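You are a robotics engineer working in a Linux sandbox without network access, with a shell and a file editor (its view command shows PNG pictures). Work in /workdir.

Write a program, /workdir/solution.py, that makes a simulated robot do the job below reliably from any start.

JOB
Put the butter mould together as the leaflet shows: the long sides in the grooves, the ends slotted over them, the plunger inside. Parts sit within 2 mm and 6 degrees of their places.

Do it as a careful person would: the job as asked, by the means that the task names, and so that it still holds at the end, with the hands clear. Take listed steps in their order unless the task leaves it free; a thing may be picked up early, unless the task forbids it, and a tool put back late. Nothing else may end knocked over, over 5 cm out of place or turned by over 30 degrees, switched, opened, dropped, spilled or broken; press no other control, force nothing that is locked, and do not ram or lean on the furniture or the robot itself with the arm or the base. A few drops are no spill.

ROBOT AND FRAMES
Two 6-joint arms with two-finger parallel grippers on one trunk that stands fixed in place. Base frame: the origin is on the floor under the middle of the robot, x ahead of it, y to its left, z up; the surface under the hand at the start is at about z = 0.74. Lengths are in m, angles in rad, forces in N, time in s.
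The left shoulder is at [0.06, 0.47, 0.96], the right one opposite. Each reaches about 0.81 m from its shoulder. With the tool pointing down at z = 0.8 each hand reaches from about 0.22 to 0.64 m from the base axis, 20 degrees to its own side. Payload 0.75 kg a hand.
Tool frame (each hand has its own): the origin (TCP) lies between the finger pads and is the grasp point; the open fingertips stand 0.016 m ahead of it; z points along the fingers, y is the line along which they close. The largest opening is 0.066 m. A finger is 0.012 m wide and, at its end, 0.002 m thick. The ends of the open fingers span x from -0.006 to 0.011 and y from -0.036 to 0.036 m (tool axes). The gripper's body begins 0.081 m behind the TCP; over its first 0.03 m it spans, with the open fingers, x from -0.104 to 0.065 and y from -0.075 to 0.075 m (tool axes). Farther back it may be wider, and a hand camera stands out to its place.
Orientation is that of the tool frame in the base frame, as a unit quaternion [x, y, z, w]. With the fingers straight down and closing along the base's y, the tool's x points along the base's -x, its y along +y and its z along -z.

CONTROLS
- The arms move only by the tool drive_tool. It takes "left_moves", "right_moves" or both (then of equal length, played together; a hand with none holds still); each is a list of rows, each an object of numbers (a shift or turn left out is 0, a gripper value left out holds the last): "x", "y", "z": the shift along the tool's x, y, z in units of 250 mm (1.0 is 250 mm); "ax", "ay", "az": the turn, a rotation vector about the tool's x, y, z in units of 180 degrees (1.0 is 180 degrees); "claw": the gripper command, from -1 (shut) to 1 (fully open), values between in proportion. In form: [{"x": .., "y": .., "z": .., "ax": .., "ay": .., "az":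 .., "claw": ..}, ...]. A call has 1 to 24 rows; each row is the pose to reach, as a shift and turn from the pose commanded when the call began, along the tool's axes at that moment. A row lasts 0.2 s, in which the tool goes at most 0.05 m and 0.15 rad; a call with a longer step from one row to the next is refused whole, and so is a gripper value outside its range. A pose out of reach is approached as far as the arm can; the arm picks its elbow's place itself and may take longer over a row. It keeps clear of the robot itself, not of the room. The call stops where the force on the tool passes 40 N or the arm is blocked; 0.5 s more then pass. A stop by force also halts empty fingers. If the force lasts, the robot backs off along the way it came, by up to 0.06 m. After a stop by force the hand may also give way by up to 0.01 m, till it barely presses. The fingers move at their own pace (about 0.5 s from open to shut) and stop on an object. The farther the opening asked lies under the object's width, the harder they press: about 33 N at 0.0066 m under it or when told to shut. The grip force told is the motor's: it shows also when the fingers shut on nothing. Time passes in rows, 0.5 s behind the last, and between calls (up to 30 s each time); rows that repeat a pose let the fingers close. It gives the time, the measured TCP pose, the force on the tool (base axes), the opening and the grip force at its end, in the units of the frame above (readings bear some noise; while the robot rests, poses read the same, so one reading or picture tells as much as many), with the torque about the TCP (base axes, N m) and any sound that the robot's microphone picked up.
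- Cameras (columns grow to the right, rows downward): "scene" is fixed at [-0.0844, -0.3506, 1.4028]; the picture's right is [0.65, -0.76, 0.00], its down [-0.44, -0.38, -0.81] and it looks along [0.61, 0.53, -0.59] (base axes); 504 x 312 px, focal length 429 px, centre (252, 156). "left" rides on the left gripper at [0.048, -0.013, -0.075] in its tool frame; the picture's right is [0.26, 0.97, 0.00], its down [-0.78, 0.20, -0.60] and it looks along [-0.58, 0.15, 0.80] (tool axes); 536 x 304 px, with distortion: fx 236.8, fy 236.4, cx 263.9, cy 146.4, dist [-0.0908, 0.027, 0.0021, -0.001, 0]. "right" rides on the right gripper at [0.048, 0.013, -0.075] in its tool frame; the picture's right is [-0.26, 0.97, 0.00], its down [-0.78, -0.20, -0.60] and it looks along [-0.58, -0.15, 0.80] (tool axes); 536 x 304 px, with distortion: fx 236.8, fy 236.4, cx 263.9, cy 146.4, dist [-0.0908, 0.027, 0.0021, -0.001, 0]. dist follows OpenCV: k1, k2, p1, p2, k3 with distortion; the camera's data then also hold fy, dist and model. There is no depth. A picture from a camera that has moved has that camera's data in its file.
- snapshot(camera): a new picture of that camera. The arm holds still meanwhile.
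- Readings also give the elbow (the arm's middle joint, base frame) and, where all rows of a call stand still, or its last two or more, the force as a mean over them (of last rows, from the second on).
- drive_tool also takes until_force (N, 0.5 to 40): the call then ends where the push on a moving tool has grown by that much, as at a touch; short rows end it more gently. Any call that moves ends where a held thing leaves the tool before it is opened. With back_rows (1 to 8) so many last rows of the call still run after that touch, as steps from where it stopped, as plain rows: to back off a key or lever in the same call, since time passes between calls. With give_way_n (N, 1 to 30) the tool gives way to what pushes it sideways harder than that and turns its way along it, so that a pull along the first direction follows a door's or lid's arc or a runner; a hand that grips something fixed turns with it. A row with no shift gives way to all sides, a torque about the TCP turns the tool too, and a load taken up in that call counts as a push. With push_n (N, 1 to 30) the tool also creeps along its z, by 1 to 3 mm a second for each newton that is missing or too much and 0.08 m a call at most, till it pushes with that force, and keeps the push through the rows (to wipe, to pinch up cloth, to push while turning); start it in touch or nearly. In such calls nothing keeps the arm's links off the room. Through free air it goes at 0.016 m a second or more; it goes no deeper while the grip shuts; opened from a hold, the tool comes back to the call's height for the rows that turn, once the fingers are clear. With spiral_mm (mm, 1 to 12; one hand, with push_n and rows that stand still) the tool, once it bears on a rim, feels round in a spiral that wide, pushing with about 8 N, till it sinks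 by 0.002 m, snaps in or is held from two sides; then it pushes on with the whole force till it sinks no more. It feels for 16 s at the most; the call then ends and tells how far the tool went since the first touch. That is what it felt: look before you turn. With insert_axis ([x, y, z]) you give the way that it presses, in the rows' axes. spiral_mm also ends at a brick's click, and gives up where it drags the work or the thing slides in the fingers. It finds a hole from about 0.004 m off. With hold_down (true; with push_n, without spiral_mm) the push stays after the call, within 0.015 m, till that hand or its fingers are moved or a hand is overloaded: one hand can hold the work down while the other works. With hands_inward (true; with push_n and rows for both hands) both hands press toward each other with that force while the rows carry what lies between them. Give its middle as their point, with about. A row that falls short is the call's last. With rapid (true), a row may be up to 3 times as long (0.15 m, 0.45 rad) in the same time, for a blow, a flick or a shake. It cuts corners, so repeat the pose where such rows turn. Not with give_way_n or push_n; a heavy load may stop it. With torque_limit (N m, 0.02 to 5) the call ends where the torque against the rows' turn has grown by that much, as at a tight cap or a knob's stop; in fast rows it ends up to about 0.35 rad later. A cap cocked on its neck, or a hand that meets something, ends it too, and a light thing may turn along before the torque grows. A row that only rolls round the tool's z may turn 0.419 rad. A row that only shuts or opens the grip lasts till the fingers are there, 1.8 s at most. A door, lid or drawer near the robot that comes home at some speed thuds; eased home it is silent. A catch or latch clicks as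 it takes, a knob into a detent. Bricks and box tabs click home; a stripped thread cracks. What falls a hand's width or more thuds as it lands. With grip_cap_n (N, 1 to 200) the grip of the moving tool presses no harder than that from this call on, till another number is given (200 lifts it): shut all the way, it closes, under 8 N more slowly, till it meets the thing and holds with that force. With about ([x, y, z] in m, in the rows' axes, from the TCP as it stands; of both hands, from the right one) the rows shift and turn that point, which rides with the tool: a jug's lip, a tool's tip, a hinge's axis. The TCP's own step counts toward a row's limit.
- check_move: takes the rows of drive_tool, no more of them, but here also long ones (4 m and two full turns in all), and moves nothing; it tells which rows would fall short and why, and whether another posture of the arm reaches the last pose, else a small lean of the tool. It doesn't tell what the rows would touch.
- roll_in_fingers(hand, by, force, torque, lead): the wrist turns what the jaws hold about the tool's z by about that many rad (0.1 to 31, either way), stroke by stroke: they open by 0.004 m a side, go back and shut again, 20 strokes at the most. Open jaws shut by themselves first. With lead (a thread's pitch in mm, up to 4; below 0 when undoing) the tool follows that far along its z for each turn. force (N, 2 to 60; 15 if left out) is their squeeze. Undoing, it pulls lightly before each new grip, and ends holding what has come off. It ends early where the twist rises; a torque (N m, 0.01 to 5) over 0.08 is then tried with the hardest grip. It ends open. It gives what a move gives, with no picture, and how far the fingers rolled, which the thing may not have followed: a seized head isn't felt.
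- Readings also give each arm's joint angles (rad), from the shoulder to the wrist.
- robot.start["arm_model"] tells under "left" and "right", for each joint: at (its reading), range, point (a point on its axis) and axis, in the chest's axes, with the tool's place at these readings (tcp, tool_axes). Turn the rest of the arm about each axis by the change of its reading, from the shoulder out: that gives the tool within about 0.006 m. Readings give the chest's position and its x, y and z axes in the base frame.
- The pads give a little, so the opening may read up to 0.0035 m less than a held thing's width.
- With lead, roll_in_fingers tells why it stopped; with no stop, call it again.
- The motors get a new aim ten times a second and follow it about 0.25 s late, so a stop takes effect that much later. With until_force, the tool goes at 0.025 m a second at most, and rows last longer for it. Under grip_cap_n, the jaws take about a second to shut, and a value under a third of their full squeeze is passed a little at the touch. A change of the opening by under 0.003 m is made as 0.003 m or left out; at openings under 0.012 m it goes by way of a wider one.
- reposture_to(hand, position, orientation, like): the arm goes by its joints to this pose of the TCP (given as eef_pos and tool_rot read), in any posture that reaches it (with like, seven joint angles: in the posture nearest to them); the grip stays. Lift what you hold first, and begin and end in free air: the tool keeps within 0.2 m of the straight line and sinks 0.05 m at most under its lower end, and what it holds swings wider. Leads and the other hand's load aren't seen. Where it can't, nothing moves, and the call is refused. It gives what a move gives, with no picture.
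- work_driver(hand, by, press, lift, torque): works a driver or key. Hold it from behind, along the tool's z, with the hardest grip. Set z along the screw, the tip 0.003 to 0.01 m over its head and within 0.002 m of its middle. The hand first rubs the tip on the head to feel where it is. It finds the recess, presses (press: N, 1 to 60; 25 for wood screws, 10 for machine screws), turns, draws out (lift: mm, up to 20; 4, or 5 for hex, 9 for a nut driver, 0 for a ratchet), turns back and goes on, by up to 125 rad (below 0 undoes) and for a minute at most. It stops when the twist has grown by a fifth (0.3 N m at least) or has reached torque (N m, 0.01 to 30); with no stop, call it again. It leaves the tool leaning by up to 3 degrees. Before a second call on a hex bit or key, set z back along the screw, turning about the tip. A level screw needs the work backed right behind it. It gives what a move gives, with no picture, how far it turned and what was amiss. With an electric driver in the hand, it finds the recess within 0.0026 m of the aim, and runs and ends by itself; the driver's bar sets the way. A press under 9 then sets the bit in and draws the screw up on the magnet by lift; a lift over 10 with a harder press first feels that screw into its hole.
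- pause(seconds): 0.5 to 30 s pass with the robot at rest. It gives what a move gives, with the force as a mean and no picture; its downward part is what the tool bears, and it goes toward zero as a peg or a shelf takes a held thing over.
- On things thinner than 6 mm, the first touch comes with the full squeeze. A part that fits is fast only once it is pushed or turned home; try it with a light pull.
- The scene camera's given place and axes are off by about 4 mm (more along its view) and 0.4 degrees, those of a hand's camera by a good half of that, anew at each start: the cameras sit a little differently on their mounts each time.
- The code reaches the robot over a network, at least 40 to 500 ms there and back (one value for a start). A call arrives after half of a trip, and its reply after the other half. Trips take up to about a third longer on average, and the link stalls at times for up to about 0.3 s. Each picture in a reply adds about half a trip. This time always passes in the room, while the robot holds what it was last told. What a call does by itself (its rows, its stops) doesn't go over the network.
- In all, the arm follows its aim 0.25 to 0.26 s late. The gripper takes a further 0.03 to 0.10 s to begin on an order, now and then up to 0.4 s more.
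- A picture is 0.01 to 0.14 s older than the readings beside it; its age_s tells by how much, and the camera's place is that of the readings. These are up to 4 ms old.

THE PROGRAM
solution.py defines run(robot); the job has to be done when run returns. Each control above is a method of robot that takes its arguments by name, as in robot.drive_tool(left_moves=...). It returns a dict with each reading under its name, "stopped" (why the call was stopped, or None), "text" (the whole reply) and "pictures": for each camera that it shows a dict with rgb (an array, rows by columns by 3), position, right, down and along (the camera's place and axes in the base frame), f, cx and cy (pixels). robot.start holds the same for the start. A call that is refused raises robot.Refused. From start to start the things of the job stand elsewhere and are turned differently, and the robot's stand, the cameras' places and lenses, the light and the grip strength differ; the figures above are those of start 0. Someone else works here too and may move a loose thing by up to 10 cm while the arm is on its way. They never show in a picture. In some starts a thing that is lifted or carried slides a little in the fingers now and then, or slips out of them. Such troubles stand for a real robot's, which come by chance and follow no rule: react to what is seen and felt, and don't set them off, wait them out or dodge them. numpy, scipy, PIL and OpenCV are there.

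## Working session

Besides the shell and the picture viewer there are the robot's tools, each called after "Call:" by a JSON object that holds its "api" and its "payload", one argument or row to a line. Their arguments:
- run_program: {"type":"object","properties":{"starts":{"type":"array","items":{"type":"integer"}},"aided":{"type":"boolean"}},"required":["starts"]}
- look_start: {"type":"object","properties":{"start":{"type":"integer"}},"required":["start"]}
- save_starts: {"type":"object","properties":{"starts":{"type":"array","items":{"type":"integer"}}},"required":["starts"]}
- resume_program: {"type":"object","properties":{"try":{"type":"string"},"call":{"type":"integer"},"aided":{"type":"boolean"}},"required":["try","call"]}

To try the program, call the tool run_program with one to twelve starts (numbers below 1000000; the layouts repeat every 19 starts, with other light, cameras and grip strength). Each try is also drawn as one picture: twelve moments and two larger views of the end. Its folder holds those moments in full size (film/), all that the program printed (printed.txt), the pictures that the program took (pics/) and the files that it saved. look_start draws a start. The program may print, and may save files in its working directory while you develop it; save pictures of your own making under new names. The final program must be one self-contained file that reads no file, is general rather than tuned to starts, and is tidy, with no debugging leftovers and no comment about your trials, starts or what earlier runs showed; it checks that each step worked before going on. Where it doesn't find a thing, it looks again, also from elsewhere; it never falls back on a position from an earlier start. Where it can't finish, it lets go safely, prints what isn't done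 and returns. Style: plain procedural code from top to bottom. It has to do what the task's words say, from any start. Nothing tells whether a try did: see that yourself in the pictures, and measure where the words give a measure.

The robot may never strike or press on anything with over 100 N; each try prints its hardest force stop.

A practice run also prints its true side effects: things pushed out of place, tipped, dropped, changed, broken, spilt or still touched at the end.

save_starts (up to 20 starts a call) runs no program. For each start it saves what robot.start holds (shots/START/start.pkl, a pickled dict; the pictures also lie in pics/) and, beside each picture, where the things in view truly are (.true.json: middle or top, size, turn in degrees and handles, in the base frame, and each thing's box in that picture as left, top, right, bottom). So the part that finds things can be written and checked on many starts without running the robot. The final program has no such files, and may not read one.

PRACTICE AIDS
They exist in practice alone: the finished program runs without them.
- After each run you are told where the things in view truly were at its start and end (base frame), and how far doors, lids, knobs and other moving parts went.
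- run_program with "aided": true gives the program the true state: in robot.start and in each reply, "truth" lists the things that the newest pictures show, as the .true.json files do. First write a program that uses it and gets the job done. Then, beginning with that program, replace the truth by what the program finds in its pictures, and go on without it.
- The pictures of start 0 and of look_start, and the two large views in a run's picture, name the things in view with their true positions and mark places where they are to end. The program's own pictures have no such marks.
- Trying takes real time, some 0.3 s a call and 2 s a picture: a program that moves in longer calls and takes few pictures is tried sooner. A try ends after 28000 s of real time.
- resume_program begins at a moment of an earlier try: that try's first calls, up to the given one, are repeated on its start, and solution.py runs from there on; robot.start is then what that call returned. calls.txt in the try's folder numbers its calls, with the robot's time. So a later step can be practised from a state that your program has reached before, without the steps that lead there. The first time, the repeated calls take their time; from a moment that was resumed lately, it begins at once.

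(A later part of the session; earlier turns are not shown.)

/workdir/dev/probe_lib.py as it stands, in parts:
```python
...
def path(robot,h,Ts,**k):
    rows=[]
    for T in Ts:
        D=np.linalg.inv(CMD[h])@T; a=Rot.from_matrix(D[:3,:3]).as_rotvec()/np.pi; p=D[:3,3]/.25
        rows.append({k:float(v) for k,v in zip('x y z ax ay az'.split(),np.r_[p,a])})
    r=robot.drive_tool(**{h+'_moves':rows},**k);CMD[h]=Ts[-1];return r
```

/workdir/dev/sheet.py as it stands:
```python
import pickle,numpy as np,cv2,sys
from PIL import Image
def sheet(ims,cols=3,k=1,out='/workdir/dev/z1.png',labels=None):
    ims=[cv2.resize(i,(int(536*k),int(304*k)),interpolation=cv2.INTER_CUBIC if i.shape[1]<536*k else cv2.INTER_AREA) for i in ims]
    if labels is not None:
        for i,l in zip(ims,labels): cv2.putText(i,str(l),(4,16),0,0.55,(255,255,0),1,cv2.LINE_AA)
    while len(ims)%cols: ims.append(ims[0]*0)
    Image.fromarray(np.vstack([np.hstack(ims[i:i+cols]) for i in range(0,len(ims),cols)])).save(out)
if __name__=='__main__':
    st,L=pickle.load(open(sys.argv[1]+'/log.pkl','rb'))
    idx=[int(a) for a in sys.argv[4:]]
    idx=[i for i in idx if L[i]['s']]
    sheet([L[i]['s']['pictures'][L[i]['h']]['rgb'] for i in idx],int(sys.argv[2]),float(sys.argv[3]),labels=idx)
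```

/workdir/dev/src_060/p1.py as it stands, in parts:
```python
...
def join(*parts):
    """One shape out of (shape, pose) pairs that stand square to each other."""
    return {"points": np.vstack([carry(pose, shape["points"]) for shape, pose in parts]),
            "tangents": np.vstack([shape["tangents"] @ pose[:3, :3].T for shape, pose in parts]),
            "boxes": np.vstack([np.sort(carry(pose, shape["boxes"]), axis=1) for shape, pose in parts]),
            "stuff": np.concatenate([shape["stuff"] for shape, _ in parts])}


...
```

```bash
cd /workdir; cat src/p5.py
```

```text
# ---------------------------------------------------------------- putting the mould together

PLACES = {"long": [shift(0, side * GROOVE_Y, BASE_TOP - GROOVE_DEPTH) for side in (1, -1)],
          "end": [shift(side * NOTCH_X, 0, BASE_TOP) @ ACROSS for side in (1, -1)],
          "plunger": [shift(z=BASE_TOP)]}
# How far above its place a part meets what it goes into, and below which height it is caught in there.
MOUTHS = {"long": GROOVE_DEPTH, "end": 53 * MM, "plunger": 53 * MM}
CAUGHT = {"long": 5 * MM, "end": 48 * MM, "plunger": 45 * MM}
# Between which heights an end's notches and the long sides' notches run into each other.
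ENGAGING = (22 * MM, 29.5 * MM)
# How far a part may be out of line before it is lowered: along it, across it, and turned.
ALLOWED = {"long": np.array([0.6 * MM, 0.35 * MM, 0.25 * DEG]), "end": np.array([0.6 * MM, 0.5 * MM, 0.4 * DEG]),
           "plunger": np.array([0.4 * MM, 0.6 * MM, 0.4 * DEG])}
# Between which heights a part is measured again on its way down: an end just before its notches engage.
LOOK_AGAIN = {"long": (0, 0), "end": (29 * MM, 37 * MM), "plunger": (6 * MM, 13 * MM)}
APPROACH = [((60 * MM, 70 * MM, travel), (50 * MM, 20 * MM, settle)),
            ((130 * MM, 50 * MM, travel), (40 * MM, 22 * MM, settle))]
# The aim for one attempt after the other: along the part, outward from the shoulder, and across it. A long side
# that rests on its groove's far end tips and so shows it; one that doesn't tip is aimed farther out.
AROUND = MM * np.array([(0, 0), (0, 1), (0, -1), (1, 0), (-1, 0), (0, 2), (0, -2), (0, 0)])
AIMS = {"long": MM * np.array([(0.9, 0), (1.4, 0.4), (1.4, -0.4), (2.3, 0), (0.3, 0.5), (0.3, -0.5), (2.3, 0.6),
                               (2.3, -0.6)]),
        "end": 1.5 * AROUND, "plunger": 0.5 * AROUND}
# From which sides the mould is inspected, at first and on a second look; the first two views that show it count.
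SWINGS = ((-85, 85, -45, 45), (-45, 45, -20, 20))
# How much farther ahead than they are an inspection sees the parts.
INSPECTION_BIAS = 0.35 * MM
# A spot on the table that both hands reach.
RELAY = np.array([0.3, -0.05])
# How far ahead the base is well clear of the table's edge, and how far to the left a part is out of its way.
WELL_ON_TABLE, ASIDE_Y = 0.37, 0.4


def base_suits(cell, pose, spare):
    """Whether the left hand reaches all the places straight down, with the base at this pose, and there is room
    to pass on the ends that are still on their block."""
    left, away = cell["arms"]["left"], (pose[:3, 3] - SHOULDER["left"])[:2]
    if things_on(cell, "end rack") and norm(pose[:2, 3] - RELAY) < 0.19 + spare:
        return False
    pose = shift(*spare * away / norm(away)) @ pose
    return all(reaches(left, facing(left, pose @ place) @ GRIPS[kind] @ POINT_DOWN, MOUTHS[kind] + 45 * MM)
               for kind in PLACES for place in PLACES[kind])


def bring_base(cell):
    """Draws the base toward the left arm, till it suits. Where there is no way, the plunger is set aside first.
    A base too far off to take hold of is pulled nearer with the fingertips, which catch in its groove."""
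    left, least_x = cell["arms"]["left"], min(WELL_ON_TABLE, pose_of(cell, "base")[0, 3] - 25 * MM)
    free_hands(cell)
    goal = plan_drag(cell, left, "base", lambda pose: pose[0, 3] > least_x and base_suits(cell, pose, 20 * MM), 0.25)
    if goal is None and "plunger" in things_on(cell, None) and pose_of(cell, "plunger")[1, 3] < ASIDE_Y - 20 * MM:
        fetch(cell, "plunger")
        put_down(cell, left, "plunger", ASIDE_Y)
    elif goal is not None and plan_handle(cell, left, "base")[0] is None and not things_on(cell, "base"):
        way = (goal - pose_of(cell, "base"))[:3, 3]
        pull(cell, left, "base", way * min(90 * MM / norm(way), 1))
    else:
        drag(cell, left, "base", goal)
    look_at(cell, left, "base")


def misplacement(place, pose):
    """The shift and turn of a part from its place; both ways round are alike."""
    pose = inv(place) @ pose
    return to_vector(pose if pose[0, 0] > 0 else pose @ HALF_TURN)


def standing_out(kind, off):
    """How far above its place the higher end of a part stands."""
    return off[2] + abs(off[4]) * {"long": LONG_LENGTH, "end": END_LENGTH, "plunger": 0}[kind] / 2


def fitted(cell, kind):
    return [name for name in things_on(cell, "base") if cell["things"][name]["kind"] == kind]


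def place_of(cell, name):
    thing = cell["things"][name]
    return min(PLACES[thing["kind"]], key=lambda place: norm(place[:2, 3] - thing["pose"][:2, 3]))


def held_off_place(cell, name, place):
    return misplacement(pose_of(cell, "base") @ place, pose_of(cell, name))


def measure_work(cell, name, over_mould=True):
    """Measures the base and the part in the left hand in one picture. With the mould behind it, the plunger
    shows too poorly for that."""
    arm, base = cell["arms"]["left"], pose_of(cell, "base")
    view = view_with(cell, arm, name)
    found = sight(cell, arm, view, "base")
    if name != "plunger" or not over_mould:
        check_hold(cell, arm, view, name, fresh=name == "plunger")
    if not found or apart(pose_of(cell, "base"), base)[0] > 15 * MM:
        raise RuntimeError("the base has moved")


def mouth_of(cell, name, place):
    """The place, moved to suit the parts already on the base, and turned the way the left hand gets at it."""
    def middle(kind):
        return np.mean([cell["things"][part]["pose"][:2, 3] for part in fitted(cell, kind)], axis=0)

    arm, kind = cell["arms"]["left"], cell["things"][name]["kind"]
    if kind != "long":
        place = shift(middle("long" if kind == "end" else "end")[0], middle("long")[1]) @ place
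    tool = pose_of(cell, "base") @ place @ grip_on(cell, arm, name)
    return place if toward_shoulder(arm, tool) >= 0 else place @ HALF_TURN


def tool_over(cell, name, mouth, height):
    """Where the left tool has to be for its part to stand so high over the mouth."""
    rise = shift(z=MOUTHS[cell["things"][name]["kind"]] + height)
    return pose_of(cell, "base") @ mouth @ rise @ grip_on(cell, cell["arms"]["left"], name)


def line_up(cell, name, mouth):
    """Brings the held part to rest just over its mouth, again and again till it is well in line."""
    kind = cell["things"][name]["kind"]

    def in_line(slack):
        off = held_off_place(cell, name, mouth)
        return (abs(off[[0, 1, 5]]) < slack * ALLOWED[kind]).all() and norm(off[3:5]) < slack * DEG

    for count in range(12):
        settle(cell["arms"]["left"], tool_over(cell, name, mouth, 2.5 * MM))
        if count == 0 or in_line(1.4 + 0.17 * count):
            measure_work(cell, name)
            say("HOVER", count, held_off_place(cell, name, mouth) / np.repeat([MM, DEG], 3))
            if in_line(1 + 0.12 * count):
                return


def pace(kind, height):
    """For a part at this height: how far it is lowered in one step, and how far it may trail or drift aside before
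    it counts as held up. Bearing down on the engaging notches would push the long sides over."""
    if kind == "end" and ENGAGING[0] < height < ENGAGING[1]:
        return 2 * MM, 3 * MM, 2.5 * MM
    return 4 * MM, 7 * MM if height < CAUGHT[kind] else 3.5 * MM, 5 * MM


def lower_in(cell, name, mouth):
    """Lowers the held part in short steps, steering it, till it is held up."""
    arm, kind = cell["arms"]["left"], cell["things"][name]["kind"]
    off, steered = held_off_place(cell, name, mouth), np.zeros(2)
    aim = off[2]
    while aim > -3 * MM:
        sink, most_lag, most_drift = pace(kind, off[2])
        if off[2] - aim > most_lag or norm(off[:2]) > most_drift:
            break
        if LOOK_AGAIN[kind][0] < off[2] < LOOK_AGAIN[kind][1]:
            measure_work(cell, name)
            off, lag = held_off_place(cell, name, mouth), off[2] - aim
            aim, sink = off[2] - lag, 1.3 * MM if abs(off[:2]).max() > 1.2 * MM else sink
            say("LOOK", off / np.repeat([MM, DEG], 3))
        steer = np.clip(steered - 0.5 * off[:2] * (abs(off[:2]) > 0.6 * MM), -2 * MM, 2 * MM) - steered
        step = (pose_of(cell, "base") @ mouth)[:3, :3] @ np.r_[steer, -sink]
        move(arm, shift(*step) @ true_tool(arm, "goal"), step=2.5 * MM)
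        off, aim, steered = held_off_place(cell, name, mouth), aim - sink, steered + steer
        say("DOWN %.1f" % (aim / MM), off / np.repeat([MM, DEG], 3), steered / MM)
    loosen(cell, arm, "base", 2 * MM, 0.5 * DEG)
    relax(arm)
    measure_work(cell, name)
    say("END", held_off_place(cell, name, mouth) / np.repeat([MM, DEG], 3))


def may_let_go(kind, off):
    """Whether the part is in. An end that is well in line slides home by itself once its notches engage."""
    if kind == "end" and ENGAGING[0] < off[2] < ENGAGING[1]:
        return abs(off[:2]).max() < 1.8 * MM
    return standing_out(kind, off) < {"long": 3, "end": 25, "plunger": 4}[kind] * MM and norm(off[:2]) < 4 * MM


def fit_in(cell, name, place):
    """Puts the part that the left hand holds into its place. If it is held up, the next attempt is aimed a little
    aside; for a long side that has tipped into its groove, toward the end that went in."""
    arm, kind, mouth = cell["arms"]["left"], cell["things"][name]["kind"], mouth_of(cell, name, place)
    aims = [shift(*aim) for aim in AIMS[kind] * -np.sign(grip_on(cell, arm, name)[0, 0])]
    park(cell["arms"]["right"])
    for attempt in range(len(aims)):
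        if attempt == 0 or name == "plunger":
            for back, height, go in APPROACH[name == "plunger"]:
                tool = tool_over(cell, name, mouth, height)
                go(arm, shift(*back * tool[:2, 0]) @ tool)
                measure_work(cell, name, back < 0.1)
        if not sits_well(cell, name) or not reaches(arm, tool_over(cell, name, mouth, 25 * MM)):
            put_down(cell, arm, name)
            raise RuntimeError(f"the {name} can't be put in with this grip")
        line_up(cell, name, mouth @ aims[0])
        lower_in(cell, name, mouth @ aims[0])
        off, pitch = held_off_place(cell, name, place), held_off_place(cell, name, mouth)[4]
        say("SEAT", name, "%.1f" % (standing_out(kind, off) / MM))
        if may_let_go(kind, off):
            put_on(cell, name, "base", pose_of(cell, "base") @ place @ shift(*off[:2]))
            if off[2] > 4 * MM:
                say("NOTE let slide", off / np.repeat([MM, DEG], 3))
                set_fingers(arm, THICK + 4 * MM)
            let_go(arm, WIDTHS[kind][0] + 20 * MM)
            return
        eased = tool_over(cell, name, mouth, off[2] - MOUTHS[kind] + 4 * MM)
        move(arm, eased, tool_over(cell, name, mouth, 20 * MM), step=4 * MM)
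        measure_work(cell, name)
        if kind == "long" and abs(pitch) > 1.2 * DEG:
            mouth = mouth @ shift(np.sign(pitch) * MM)
        else:
            aims.pop(0)
    raise RuntimeError(f"the {name} didn't go in")


def view_mould(cell, swings, distance):
    """Two views of the mould, each with the base's pose in it, fitted by the base's own edges alone."""
    arm, sights = cell["arms"]["left"], []
    spread = spread_of(MM, MM, 0.1 * MM, 0.05 * DEG, 0.05 * DEG, DEG)
    for swing in swings:
        view = view_from_above(cell, arm, pose_of(cell, "base")[:3, 3] + [0, 0, 0.04], distance, swing * DEG)
        if sight(cell, arm, view, "base"):
            base = inv(true_camera(arm)) @ pose_of(cell, "base")
            parts = parts_seen(cell, base)
            sights.append((view, fit_edges(view, base_shape([]), base, spread, parts, (4, 4, 3, 2.5))["pose"]))
        if len(sights) == 2:
            return sights
    return lose(cell, "base")


def parts_seen(cell, base, without=None):
    """The parts on the base as (shape, pose in the camera's frame)."""
    parts = [cell["things"][name] for name in things_on(cell, "base") if name != without]
    return [(SHAPES[part["kind"]], base @ part["pose"]) for part in parts]


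def fit_fitted(cell, sights, name, pose):
    """Fits a part near this pose on the base to the views in turn, the plunger by its knob. Gives how well it
    agrees with them, and its pose."""
    kind, scores = cell["things"][name]["kind"], []
    spread = spread_of(1.5 * MM, 1.5 * MM, 3 * MM, np.array([1, 2, 1]) * (0.1 if kind == "plunger" else 1) * DEG)
    for view, base in sights * 2:
        shape = knob_outline(view, base @ pose) if kind == "plunger" else SHAPES[kind]
        others = [(base_shape([]), base)] + parts_seen(cell, base, name)
        fit = fit_edges(view, shape, base @ pose, spread, others, (5, 4, 3, 2.5))
        pose, spread = inv(base) @ fit["pose"], fit["spread"] + spread_of([0.5 * MM] * 3, [0.05 * DEG] * 3)
        scores.append(fit["even"])
    return np.mean(scores[len(sights):]), pose


def gauge(cell, sights, name):
    """Notes how the part sits in its place or, if it is lost, in an empty one. Tells whether it was seen there.
    A board that stands out, and that pressing won't bring home, counts as fallen."""
    thing = cell["things"][name]
    kind, middle = thing["kind"], shift(*middle_of(SHAPES[thing["kind"]]))
    places = [place_of(cell, name)] if thing["on"] else [place for its, place in empty_places(cell) if its == kind]
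    for rise, place in product(np.arange(0, MOUTHS[kind], 6 * MM), places):
        score, pose = fit_fitted(cell, sights, name, place @ shift(z=rise))
        off = misplacement(place @ middle, pose @ middle)
        say("VIEW", name, "rise %.0f" % (rise / MM), "%.2f" % score, off / np.repeat([MM, DEG], 3))
        if score > 0.7 and norm(off[:2]) < 6 * MM:
            high = standing_out(kind, off) > 2.4 * MM
            say("INSPECT", name, off / np.repeat([MM, DEG], 3), "top %.1f" % (standing_out(kind, off) / MM), truth_on_base(cell, name, place))
            if high and (kind == "long" or (kind == "end" and (thing["pinches"] > 1 or off[2] > ENGAGING[0]))):
                say("NOTE high board", name)
                put_on(cell, name, None, pose_of(cell, "base") @ pose, astray=True)
            else:
                pose = shift(z=max(2 * MM - off[2], 0)) @ pose if high else place @ shift(*off[:2])
                put_on(cell, name, "base", pose_of(cell, "base") @ pose)
            return True
    return False


def inspect(cell):
    """Measures the parts on the base. Looks again at one that doesn't show, before it counts as lost."""
    names = things_on(cell, "base")
    for swings in SWINGS:
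        if names:
            sights = view_mould(cell, swings, 0.21)
            names = [name for name in names if not gauge(cell, sights, name)]
    for name in names:
        say("NOTE unseen", name)
        forget(cell, name)


def off_place(cell, name):
    pose = inv(pose_of(cell, "base")) @ shift(x=-INSPECTION_BIAS) @ pose_of(cell, name)
    return misplacement(place_of(cell, name), pose)[:3]


def needs_pinch(cell, name):
    """Whether an end stands out, or an end or the plunger is too far aside. The grooves centre the long sides."""
    thing, off = cell["things"][name], off_place(cell, name)
    aside = norm(off[:2]) > ((0.95 if name == "plunger" else 1.3) + 0.1 * thing["pinches"]) * MM
    return {"long": False, "end": off[2] > MM or (aside and abs(off[1]) > 0.6 * MM), "plunger": aside}[thing["kind"]]


def true_up(cell, name):
    """Pinches an end or the plunger's knob right at its place, which draws it there, and presses it down."""
    arm, thing, off = cell["arms"]["left"], cell["things"][name], off_place(cell, name)
    place, opening = place_of(cell, name), WIDTHS[thing["kind"]][0] + 14 * MM
    if name == "plunger":
        spot, top = place @ turn("z", np.arctan2(off[0], -off[1])), GRIPS[name]
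    else:
        spot, top = place, shift(z=END_HEIGHT + off[2] + 4 * MM)
    grip = plan_grip(arm, pose_of(cell, "base") @ spot, top)
    if grip is None:
        raise RuntimeError(f"the {name} is out of reach")
    say("NOTE true up", name, off / MM)
    thing["pinches"] += 1
    close_in(cell, arm, "base", spot @ grip, opening, 0.3 * MM)
    set_fingers(arm, 0)
    if off[2] > MM:
        move(arm, shift(z=-off[2] - 4 * MM) @ true_tool(arm, "goal"), step=1.5 * MM)
    thing["pose"] = place
    let_go(arm, opening)


def empty_places(cell):
    """The places still to be filled, in the leaflet's order."""
    return [(kind, place) for kind in PLACES for place in PLACES[kind]
            if not any(place_of(cell, name) is place for name in fitted(cell, kind))]


def next_part(cell, kind):
    """Of the loose parts of this kind, the one to take first: one in a hand, one that is off its block and can be
    gripped, the nearer one on the block, and last a fallen one that is hemmed in."""
    def rank(name):
        holder = cell["things"][name]["on"]
        if holder in cell["arms"]:
            return -1
        locate(cell, holder or name)
        if holder == kind + " rack":
            return min(norm(pose_of(cell, name)[:3, 3] - point) for point in SHOULDER.values())
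        return 0 if best_hand(cell, name)[1] is not None else 2

    return min((name for name, thing in cell["things"].items() if thing["kind"] == kind and thing["on"] != "base"),
               key=rank)


def find_lost(cell):
    """Looks for the lost parts: in the mould's empty places, twice since one may hide another, then elsewhere.
    The hand stays high, as one may stand on top of the mould."""
    free_hands(cell)
    sights = view_mould(cell, SWINGS[0], 0.27)
    for name in lost_parts(cell) * min(len(lost_parts(cell)), 2):
        if name in lost_parts(cell):
            gauge(cell, sights, name)
    for name in lost_parts(cell):
        locate(cell, name)


def in_the_way(cell):
    """What has to come off the base before the work can go on: fallen parts, parts that belong after a missing
    one, and a plunger that hasn't gone down."""
    order, gaps = list(PLACES), empty_places(cell)
    too_soon = [name for kind in order[order.index(gaps[0][0]) + 1:] for name in fitted(cell, kind)] if gaps else []
    stuck = [name for name in fitted(cell, "plunger") if off_place(cell, name)[2] > MM]
    return fallen_on_base(cell) + too_soon + stuck


def first_to_go(cell, names):
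    """The topmost of these parts or, if that has fallen between the walls where no hand gets at it, a wall."""
    name = max(names, key=lambda name: heights(shape_of(cell, name), pose_of(cell, name)).max())
    middle = carry(inv(pose_of(cell, "base")) @ pose_of(cell, name), middle_of(shape_of(cell, name)))
    sunk = abs(middle[1]) < GROOVE_Y and middle[2] < LONG_HEIGHT and len(fitted(cell, "long")) == 2
    if sunk and cell["things"][name]["astray"] and best_hand(cell, name)[1] is None:
        walls = fitted(cell, "end") or fitted(cell, "long")
        return next((wall for wall in walls if best_hand(cell, wall)[1] is not None), name)
    return name


def next_step(cell):
    """Mends what the inspection has found amiss, or else puts the next part in. Tells whether there was need."""
    gaps, parts, clutter = empty_places(cell), things_on(cell, "base"), in_the_way(cell)
    askew = [name for kind in PLACES for name in fitted(cell, kind) if needs_pinch(cell, name)]
    if clutter:
        say("NOTE take off", clutter)
        fetch(cell, first_to_go(cell, clutter))
        free_hands(cell)
    elif not gaps and not askew:
        return False
    elif not base_suits(cell, pose_of(cell, "base"), 0 if parts else 4 * MM):
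        bring_base(cell)
    elif askew and not things_on(cell, "left"):
        true_up(cell, askew[0])
    else:
        kind, place = gaps[0]
        name = next_part(cell, kind)
        fetch(cell, name)
        fit_in(cell, name, place)
    return True


def assemble(cell):
    """Takes one step after the other, each followed by an inspection, till all the parts sit well."""
    if not all(sits_well(cell, name) for name in things_on(cell, "left")):
        free_hands(cell)
    locate(cell, "base")
    if "plunger" not in things_on(cell, "left"):
        look_at(cell, cell["arms"]["left"], "base")
    for _ in range(30):
        if lost_parts(cell):
            find_lost(cell)
        if not things_on(cell, "left") and not fallen_on_base(cell):
            inspect(cell)
        if not lost_parts(cell) and not next_step(cell):
            return
    raise RuntimeError("the parts don't sit well yet")


def recover(cell):
    """Notes what the hands have lost, frees the empty ones, and lifts both clear."""
    reply = cell["robot"].pause(seconds=1)
    for arm in cell["arms"].values():
        take_readings(arm, reply)
        for name in things_on(cell, arm["hand"]):
            if not holds(arm):
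                forget(cell, name)
    for arm in sorted(cell["arms"].values(), key=lambda arm: len(things_on(cell, arm["hand"]))):
        if things_on(cell, arm["hand"]) or true_tool(arm)[2, 3] > TRAVEL_Z + 30 * MM:
            relax(arm)
        else:
            let_go(arm, min(arm["opening"] + 8 * MM, WIDEST))
        move(arm, raised(true_tool(arm), TRAVEL_Z))
        renew_aim(arm)


def start_afresh(cell):
    """Empties the hands and drops what is believed about fallen parts."""
    free_hands(cell)
    for name in things_on(cell, None):
        if cell["things"][name]["astray"]:
            forget(cell, name)


def persist(cell, step, attempts):
    """Does the step; after any trouble, recovers and tries again, afresh if the trouble is the same as before.
    Tells whether it got through."""
    troubles = []
    for _ in range(attempts):
        try:
            if troubles:
                recover(cell)
            if len(troubles) > 1 and troubles[-1] == troubles[-2]:
                start_afresh(cell)
            step(cell)
            return True
        except Exception as trouble:
            print("Trouble:", trouble)
            say("TROUBLE", trouble)
            troubles.append(str(trouble))
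    return False


def first_look(cell):
    """Finds the things from afar, and makes sure of each from close by."""
    names = ["end rack", "long rack", "plunger", "base"]
    survey(cell, names)
    for name in names:
        pose = cell["things"][name]["pose"]
        if pose is not None and look_for(cell, nearest_arm(cell, pose[:3, 3]), name) is None:
            forget(cell, name)
    for name in reversed(names):
        locate(cell, name)


def withdraw(cell):
    free_hands(cell)
    for arm in cell["arms"].values():
        park(arm)


def run(robot):
    cell = {"robot": robot, "things": make_things(), "arms": {hand: make_arm(robot, hand) for hand in SHOULDER}}
    persist(cell, first_look, 2)
    done = persist(cell, assemble, 16)
    persist(cell, withdraw, 3)
    if done:
        print("The mould is together.")
    elif empty_places(cell):
        print("Not done. Still to be put in:", ", ".join(kind for kind, _ in empty_places(cell)))
    else:
        print("Not done: the parts are in, but may be more than 2 mm from their places.")
```

```bash
cd /workdir; ls runs | tail -30; for s in 600 611 601 610 608; do echo "== $s"; cat runs/063_start$s/printed.txt | cut -c1-220; done; cat dev/sh2.py; cat dev/r2.py
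```

```text
060_start403
060_start404
060_start405
060_start406
060_start407
060_start408
060_start409
060_start410
060_start414
061_start10
061_start404
061_start406
061_start409
061_start5
062_start425
062_start444
062_start463
062_start482
063_start600
063_start601
063_start602
063_start603
063_start604
063_start605
063_start606
063_start607
063_start608
063_start609
063_start610
063_start611
== 600
Trouble: the base isn't as it was
Trouble: the long 1 wasn't found
Trouble: the long 2 wasn't found
Trouble: the long 2 wasn't found
Trouble: the long 2 wasn't found
Trouble: the fingers missed the long 1
The mould is together.
== 611
Trouble: the left arm was stopped: stopped in row 10 (left hand): the held thing left the tool; the commanded pose is now the measured one
Trouble: the long 1 wasn't seen in the other hand
Trouble: the long 1 wasn't seen in the other hand
Trouble: the left arm was stopped: stopped in row 9 (left hand): the force on the tool passed its limit at 44 N (the readings are from after the stop); the commanded pose is now the measured one
Trouble: the long 1 wasn't seen in the other hand
Trouble: the long 1 wasn't seen in the other hand
Trouble: the left arm was stopped: stopped in row 6 (left hand): the held thing left the tool; the commanded pose is now the measured one
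Trouble: the left arm was stopped: stopped in row 6 (left hand): the held thing left the tool; the commanded pose is now the measured one
Trouble: the long 1 wasn't seen in the other hand
Trouble: the long rack has moved
Trouble: the long rack has moved
Trouble: the long rack has moved
The mould is together.
== 601
Trouble: the fingers missed the base
Trouble: the fingers missed the base
The mould is together.
== 610
Trouble: the left arm was stopped: stopped in row 8 (left hand): the held thing left the tool; the commanded pose is now the measured one
Trouble: the end rack has moved
Trouble: the end rack has moved
Trouble: the end rack has moved
Trouble: the hand didn't get to its place at the end 1
Trouble: the hand didn't get to its place at the end 1
Trouble: the hand didn't get to its place at the end 1
Trouble: the hand didn't get to its place at the end 1
Trouble: the hand didn't get to its place at the end 1
Trouble: the end 1 has moved
Trouble: the hand didn't get to its place at the end 1
Trouble: the hand didn't get to its place at the end 1
Trouble: the end 1 can't be put in with this grip
The mould is together.
== 608
Trouble: the plunger isn't as it was
Trouble: the left arm was stopped: stopped in row 1 (left hand): the held thing left the tool; the commanded pose is now the measured one
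The mould is together.
"sh2.py rundir cols scale n_cam ... -> dev/z1.png"
import sys,glob,numpy as np
sys.path.insert(0,'/workdir/dev')
from sheet import sheet
from PIL import Image
fs=[glob.glob('/workdir/runs/%s/pics/%03d_*.png'%(sys.argv[1],int(a)))[0] for a in sys.argv[4:]]
sheet([np.array(Image.open(f).convert('RGB')) for f in fs],int(sys.argv[2]),float(sys.argv[3]),labels=[f.split('/')[-1][:-4] for f in fs])


def resume_at(*_):
    def run(robot):
        cell, args = restore(robot, "041_start203", 297); DBG["calls"] = 265
        for arm in cell["arms"].values():
            arm["joints"] = arm["goal"] = arm["aim"] = joints_for(arm["hand"], read_tool(robot.start, arm["hand"]))
        base = cell["things"]["base"]; yaw = yaw_of(base["pose"])
        base["pose"] = on_table(0.437, 0.134, yaw + wrap(108 * DEG - yaw, np.pi))
        for arm in cell["arms"].values(): arm["anchor"] = None
        recover(cell)
        done = persist(cell, assemble, 5); print("done", done)
        persist(cell, withdraw, 2)
    return run
RESUME = ()
```

```bash
cd /workdir; ls runs/063_start600; ls runs/063_start600/pics | grep png | tr '\n' ' ' | cut -c1-2500; echo; sed -n 1,5p runs/063_start600/calls.txt | cut -c1-200; grep -n "pause" runs/063_start600/calls.txt | cut -c1-150
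```

```text
calls.txt
film
film.png
pics
printed.txt
solution.py
000_left.png 000_right.png 000_scene.png 006_scene.png 009_right.png 014_left.png 016_left.png 019_left.png 021_left.png 024_left.png 026_left.png 037_left.png 039_left.png 042_left.png 044_left.png 048_left.png 051_left.png 053_left.png 056_left.png 058_left.png 065_left.png 073_left.png 077_left.png 080_left.png 082_left.png 084_left.png 088_left.png 091_left.png 093_left.png 096_left.png 100_left.png 102_left.png 105_left.png 107_left.png 111_left.png 118_left.png 125_left.png 129_left.png 133_right.png 136_right.png 138_right.png 140_right.png 144_right.png 146_right.png 157_left.png 159_left.png 161_left.png 164_left.png 167_left.png 169_left.png 171_left.png 173_left.png 180_left.png 182_left.png 184_left.png 190_left.png 197_left.png 201_left.png 204_left.png 207_left.png 218_left.png 221_left.png 224_left.png 226_left.png 229_left.png 232_left.png 235_left.png 237_left.png 240_left.png 243_left.png 245_left.png 248_left.png 250_left.png 253_left.png 256_left.png 258_left.png 261_left.png 263_left.png 268_right.png 272_left.png 275_left.png 277_left.png 282_right.png 286_left.png 289_left.png 291_left.png 294_left.png 296_left.png 299_left.png 308_left.png 310_left.png 313_left.png 315_left.png 318_left.png 320_left.png 322_left.png 325_left.png 327_left.png 329_left.png 332_left.png 334_left.png 336_left.png 339_left.png 341_left.png 343_left.png 346_left.png 348_left.png 350_left.png 352_left.png 357_right.png 361_left.png 363_left.png 366_left.png 370_right.png 374_left.png 376_left.png 379_left.png 381_left.png 383_left.png 385_left.png 395_left.png 397_left.png 400_left.png 402_left.png 404_left.png 406_left.png 409_left.png 411_left.png 413_left.png 415_left.png 418_left.png 420_left.png 422_left.png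 424_left.png 426_left.png 429_left.png 431_left.png 433_left.png 435_left.png 437_left.png 440_left.png 444_right.png 448_left.png 450_left.png 452_left.png 457_right.png 461_left.png 463_left.png 465_left.png 467_left.png 470_left.png 472_left.png 481_left.png 483_left.png 486_left.png 488_left.png 490_left.png 493_left.png 495_left.png 497_left.png 499_left.png 501_left.png 503_left.png 506_left.png 508_left.png 510_left.png 512_left.png 514_left.png 516_left.png 519_left.png 521_left.png 523_left.png 525_left.png 527_left.png 531_right.png 535_left.png 538_left.png 540_left.png 544_right.png 548_left.png 550_left.png 552_left.png 554_left.png 557_left.png 559_left.png 568_left.png 570_left.png 573_left.png 575_left.png 577_left.png 579_left.png

1 4.1 s drive_tool
2 5.0 s reposture_to
3 8.0 s drive_tool
4 8.8 s reposture_to
5 9.0 s snapshot
174:174 312.6 s pause
250:250 952.5 s pause
328:328 1657.9 s pause
408:408 2398.0 s pause
490:490 3147.6 s pause
590:590 3743.6 s pause
```

```bash
cd /workdir; python dev/sh2.py 063_start600 3 0.9 125 129 146 157 159 161 164 167 169 171 173 180
```

```text
(no output)
```

View /workdir/dev/z1.png

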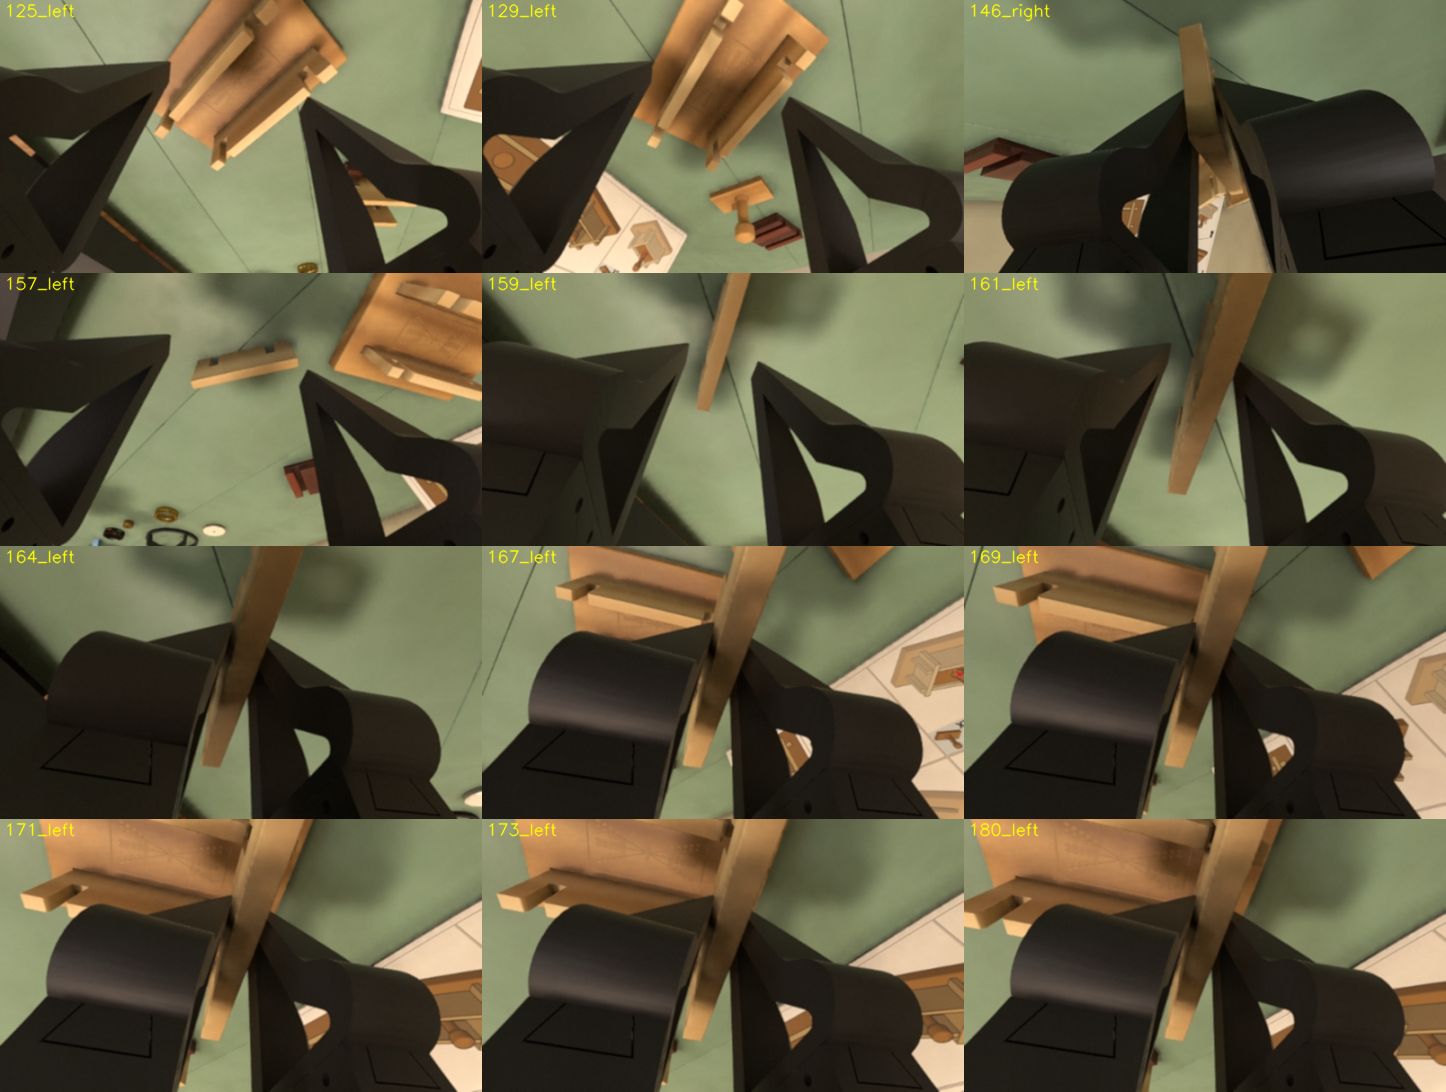

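```bash
cd /workdir; sed -n 140,260p runs/063_start600/calls.txt | cut -c1-100 | paste - - - | column -t | cut -c1-200; ls runs/063_start600/pics | grep -c png; grep -c snapshot runs/063_start600/calls.txt
```

```text
307
304bash: column: command not found
```

```bash
cd /workdir; sed -n 130,260p runs/063_start600/calls.txt | cut -c1-60 | paste - - - - -; cat runs/063_start600/pics/173_left.json | cut -c1-600
```

```text
130 237.2 s snapshot	131 240.6 s drive_tool	132 240.7 s snapshot	133 242.3 s drive_tool	134 244.1 s drive_tool
135 244.2 s snapshot	136 248.2 s drive_tool	137 248.3 s snapshot	138 251.9 s drive_tool	139 252.1 s snapshot
140 256.1 s drive_tool	141 256.2 s snapshot	142 259.9 s drive_tool	143 260.0 s snapshot	144 261.2 s drive_tool
145 262.3 s drive_tool	146 263.3 s drive_tool	147 264.4 s drive_tool	148 265.4 s drive_tool	149 265.5 s snapshot
150 266.8 s drive_tool	151 266.9 s snapshot	152 268.3 s drive_tool	153 268.4 s snapshot	154 269.5 s drive_tool
155 270.3 s drive_tool	156 271.1 s drive_tool	157 272.0 s drive_tool	158 272.8 s drive_tool	159 272.9 s snapshot
160 274.4 s drive_tool	161 275.2 s drive_tool	162 276.6 s drive_tool	163 278.5 s drive_tool	164 281.9 s drive_tool
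165 282.0 s snapshot	166 289.9 s drive_tool	167 292.2 s drive_tool	168 292.3 s snapshot	169 300.6 s drive_tool
170 301.4 s drive_tool	171 301.5 s snapshot	172 308.4 s drive_tool	173 308.5 s snapshot	174 312.6 s pause
175 313.5 s drive_tool	176 314.7 s drive_tool	177 316.5 s drive_tool	178 317.4 s drive_tool	179 318.2 s reposture_to
180 319.1 s drive_tool	181 319.9 s drive_tool	182 320.7 s reposture_to	183 323.6 s drive_tool	184 323.7 s snapshot
185 328.0 s drive_tool	186 328.2 s snapshot	187 333.8 s drive_tool	188 335.6 s drive_tool	189 335.8 s snapshot
190 343.1 s drive_tool	191 343.2 s snapshot	192 350.9 s drive_tool	193 351.1 s snapshot	194 377.9 s drive_tool
195 378.0 s snapshot	196 400.1 s drive_tool	197 400.2 s snapshot	198 418.8 s drive_tool	199 418.9 s snapshot
200 447.8 s drive_tool	201 447.9 s snapshot	202 473.1 s drive_tool	203 473.2 s snapshot	204 497.3 s drive_tool
205 497.4 s snapshot	206 523.4 s drive_tool	207 523.6 s snapshot	208 550.9 s drive_tool	209 551.0 s snapshot
210 576.5 s drive_tool	211 576.7 s snapshot	212 601.1 s drive_tool	213 601.2 s snapshot	214 625.0 s drive_tool
215 625.2 s snapshot	216 644.6 s drive_tool	217 644.8 s snapshot	218 662.4 s drive_tool	219 662.5 s snapshot
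220 683.3 s drive_tool	221 684.2 s reposture_to	222 687.2 s drive_tool	223 687.3 s snapshot	224 710.4 s drive_tool
225 711.2 s reposture_to	226 713.4 s drive_tool	227 713.6 s snapshot	228 741.3 s drive_tool	229 741.4 s snapshot
230 767.5 s drive_tool	231 767.7 s snapshot	232 783.1 s drive_tool	233 784.0 s reposture_to	234 787.2 s drive_tool
235 787.3 s snapshot	236 813.9 s drive_tool	237 814.7 s reposture_to	238 818.6 s drive_tool	239 818.7 s snapshot
240 842.1 s drive_tool	241 842.2 s snapshot	242 863.2 s drive_tool	243 863.3 s snapshot	244 888.0 s drive_tool
245 888.2 s snapshot	246 910.7 s drive_tool	247 910.8 s snapshot	248 935.9 s drive_tool	249 936.0 s snapshot
250 952.5 s pause	251 953.4 s drive_tool	252 954.2 s drive_tool	253 955.0 s reposture_to	254 955.9 s drive_tool
255 956.7 s drive_tool	256 957.5 s reposture_to	257 961.4 s drive_tool	258 961.5 s snapshot	259 965.8 s drive_tool
260 966.0 s snapshot				
{"position": [0.4848, 0.2068, 0.9283], "right": [0.6976, 0.7153, 0.0411], "down": [0.5398, -0.5623, 0.6264], "along": [0.4712, -0.4148, -0.7784], "f": 236.8, "cx": 263.9, "cy": 146.4, "fy": 236.4, "dist": [-0.0908, 0.027, 0.0021, -0.001, 0], "model": "radial", "age_s": 0.025}
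```

```bash
cd /workdir; cat > dev/pm.py <<'E'
"pm.py run call_from call_to -> picture numbers of the snapshots in between"
import sys,glob,os
d='/workdir/runs/'+sys.argv[1]
calls=[int(l.split()[0]) for l in open(d+'/calls.txt') if l.split() and l.split()[-1].endswith('snapshot')]
pics=sorted((int(os.path.basename(f).split('_')[0]),os.path.basename(f)) for f in glob.glob(d+'/pics/*.png'))
pics=[p for p in pics if p[0]>0]
pauses=[int(l.split()[0]) for l in open(d+'/calls.txt') if 'pause' in l]
print(len(calls),len(pics),'pauses',pauses)
print(' '.join('%d:%s'%(c,p[1][:-4]) for c,p in zip(calls,pics) if int(sys.argv[2])<=c<=int(sys.argv[3])))
E
python dev/pm.py 063_start600 120 262; tail -3 runs/063_start600/calls.txt
```

```text
304 304 pauses [174, 250, 328, 408, 490, 590]
128:157_left 130:159_left 132:161_left 135:164_left 137:167_left 139:169_left 141:171_left 143:173_left 149:180_left 151:182_left 153:184_left 159:190_left 165:197_left 168:201_left 171:204_left 173:207_left 184:218_left 186:221_left 189:224_left 191:226_left 193:229_left 195:232_left 197:235_left 199:237_left 201:240_left 203:243_left 205:245_left 207:248_left 209:250_left 211:253_left 213:256_left 215:258_left 217:261_left 219:263_left 223:268_right 227:272_left 229:275_left 231:277_left 235:282_right 239:286_left 241:289_left 243:291_left 245:294_left 247:296_left 249:299_left 258:308_left 260:310_left
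867 4296.5 s snapshot
868 4301.4 s drive_tool
869 4302.2 s reposture_to
```

```bash
cd /workdir; python dev/sh2.py 063_start600 3 0.9 184 190 197 201 204 207 218 221 224 226 229 232
```

```text
(no output)
```

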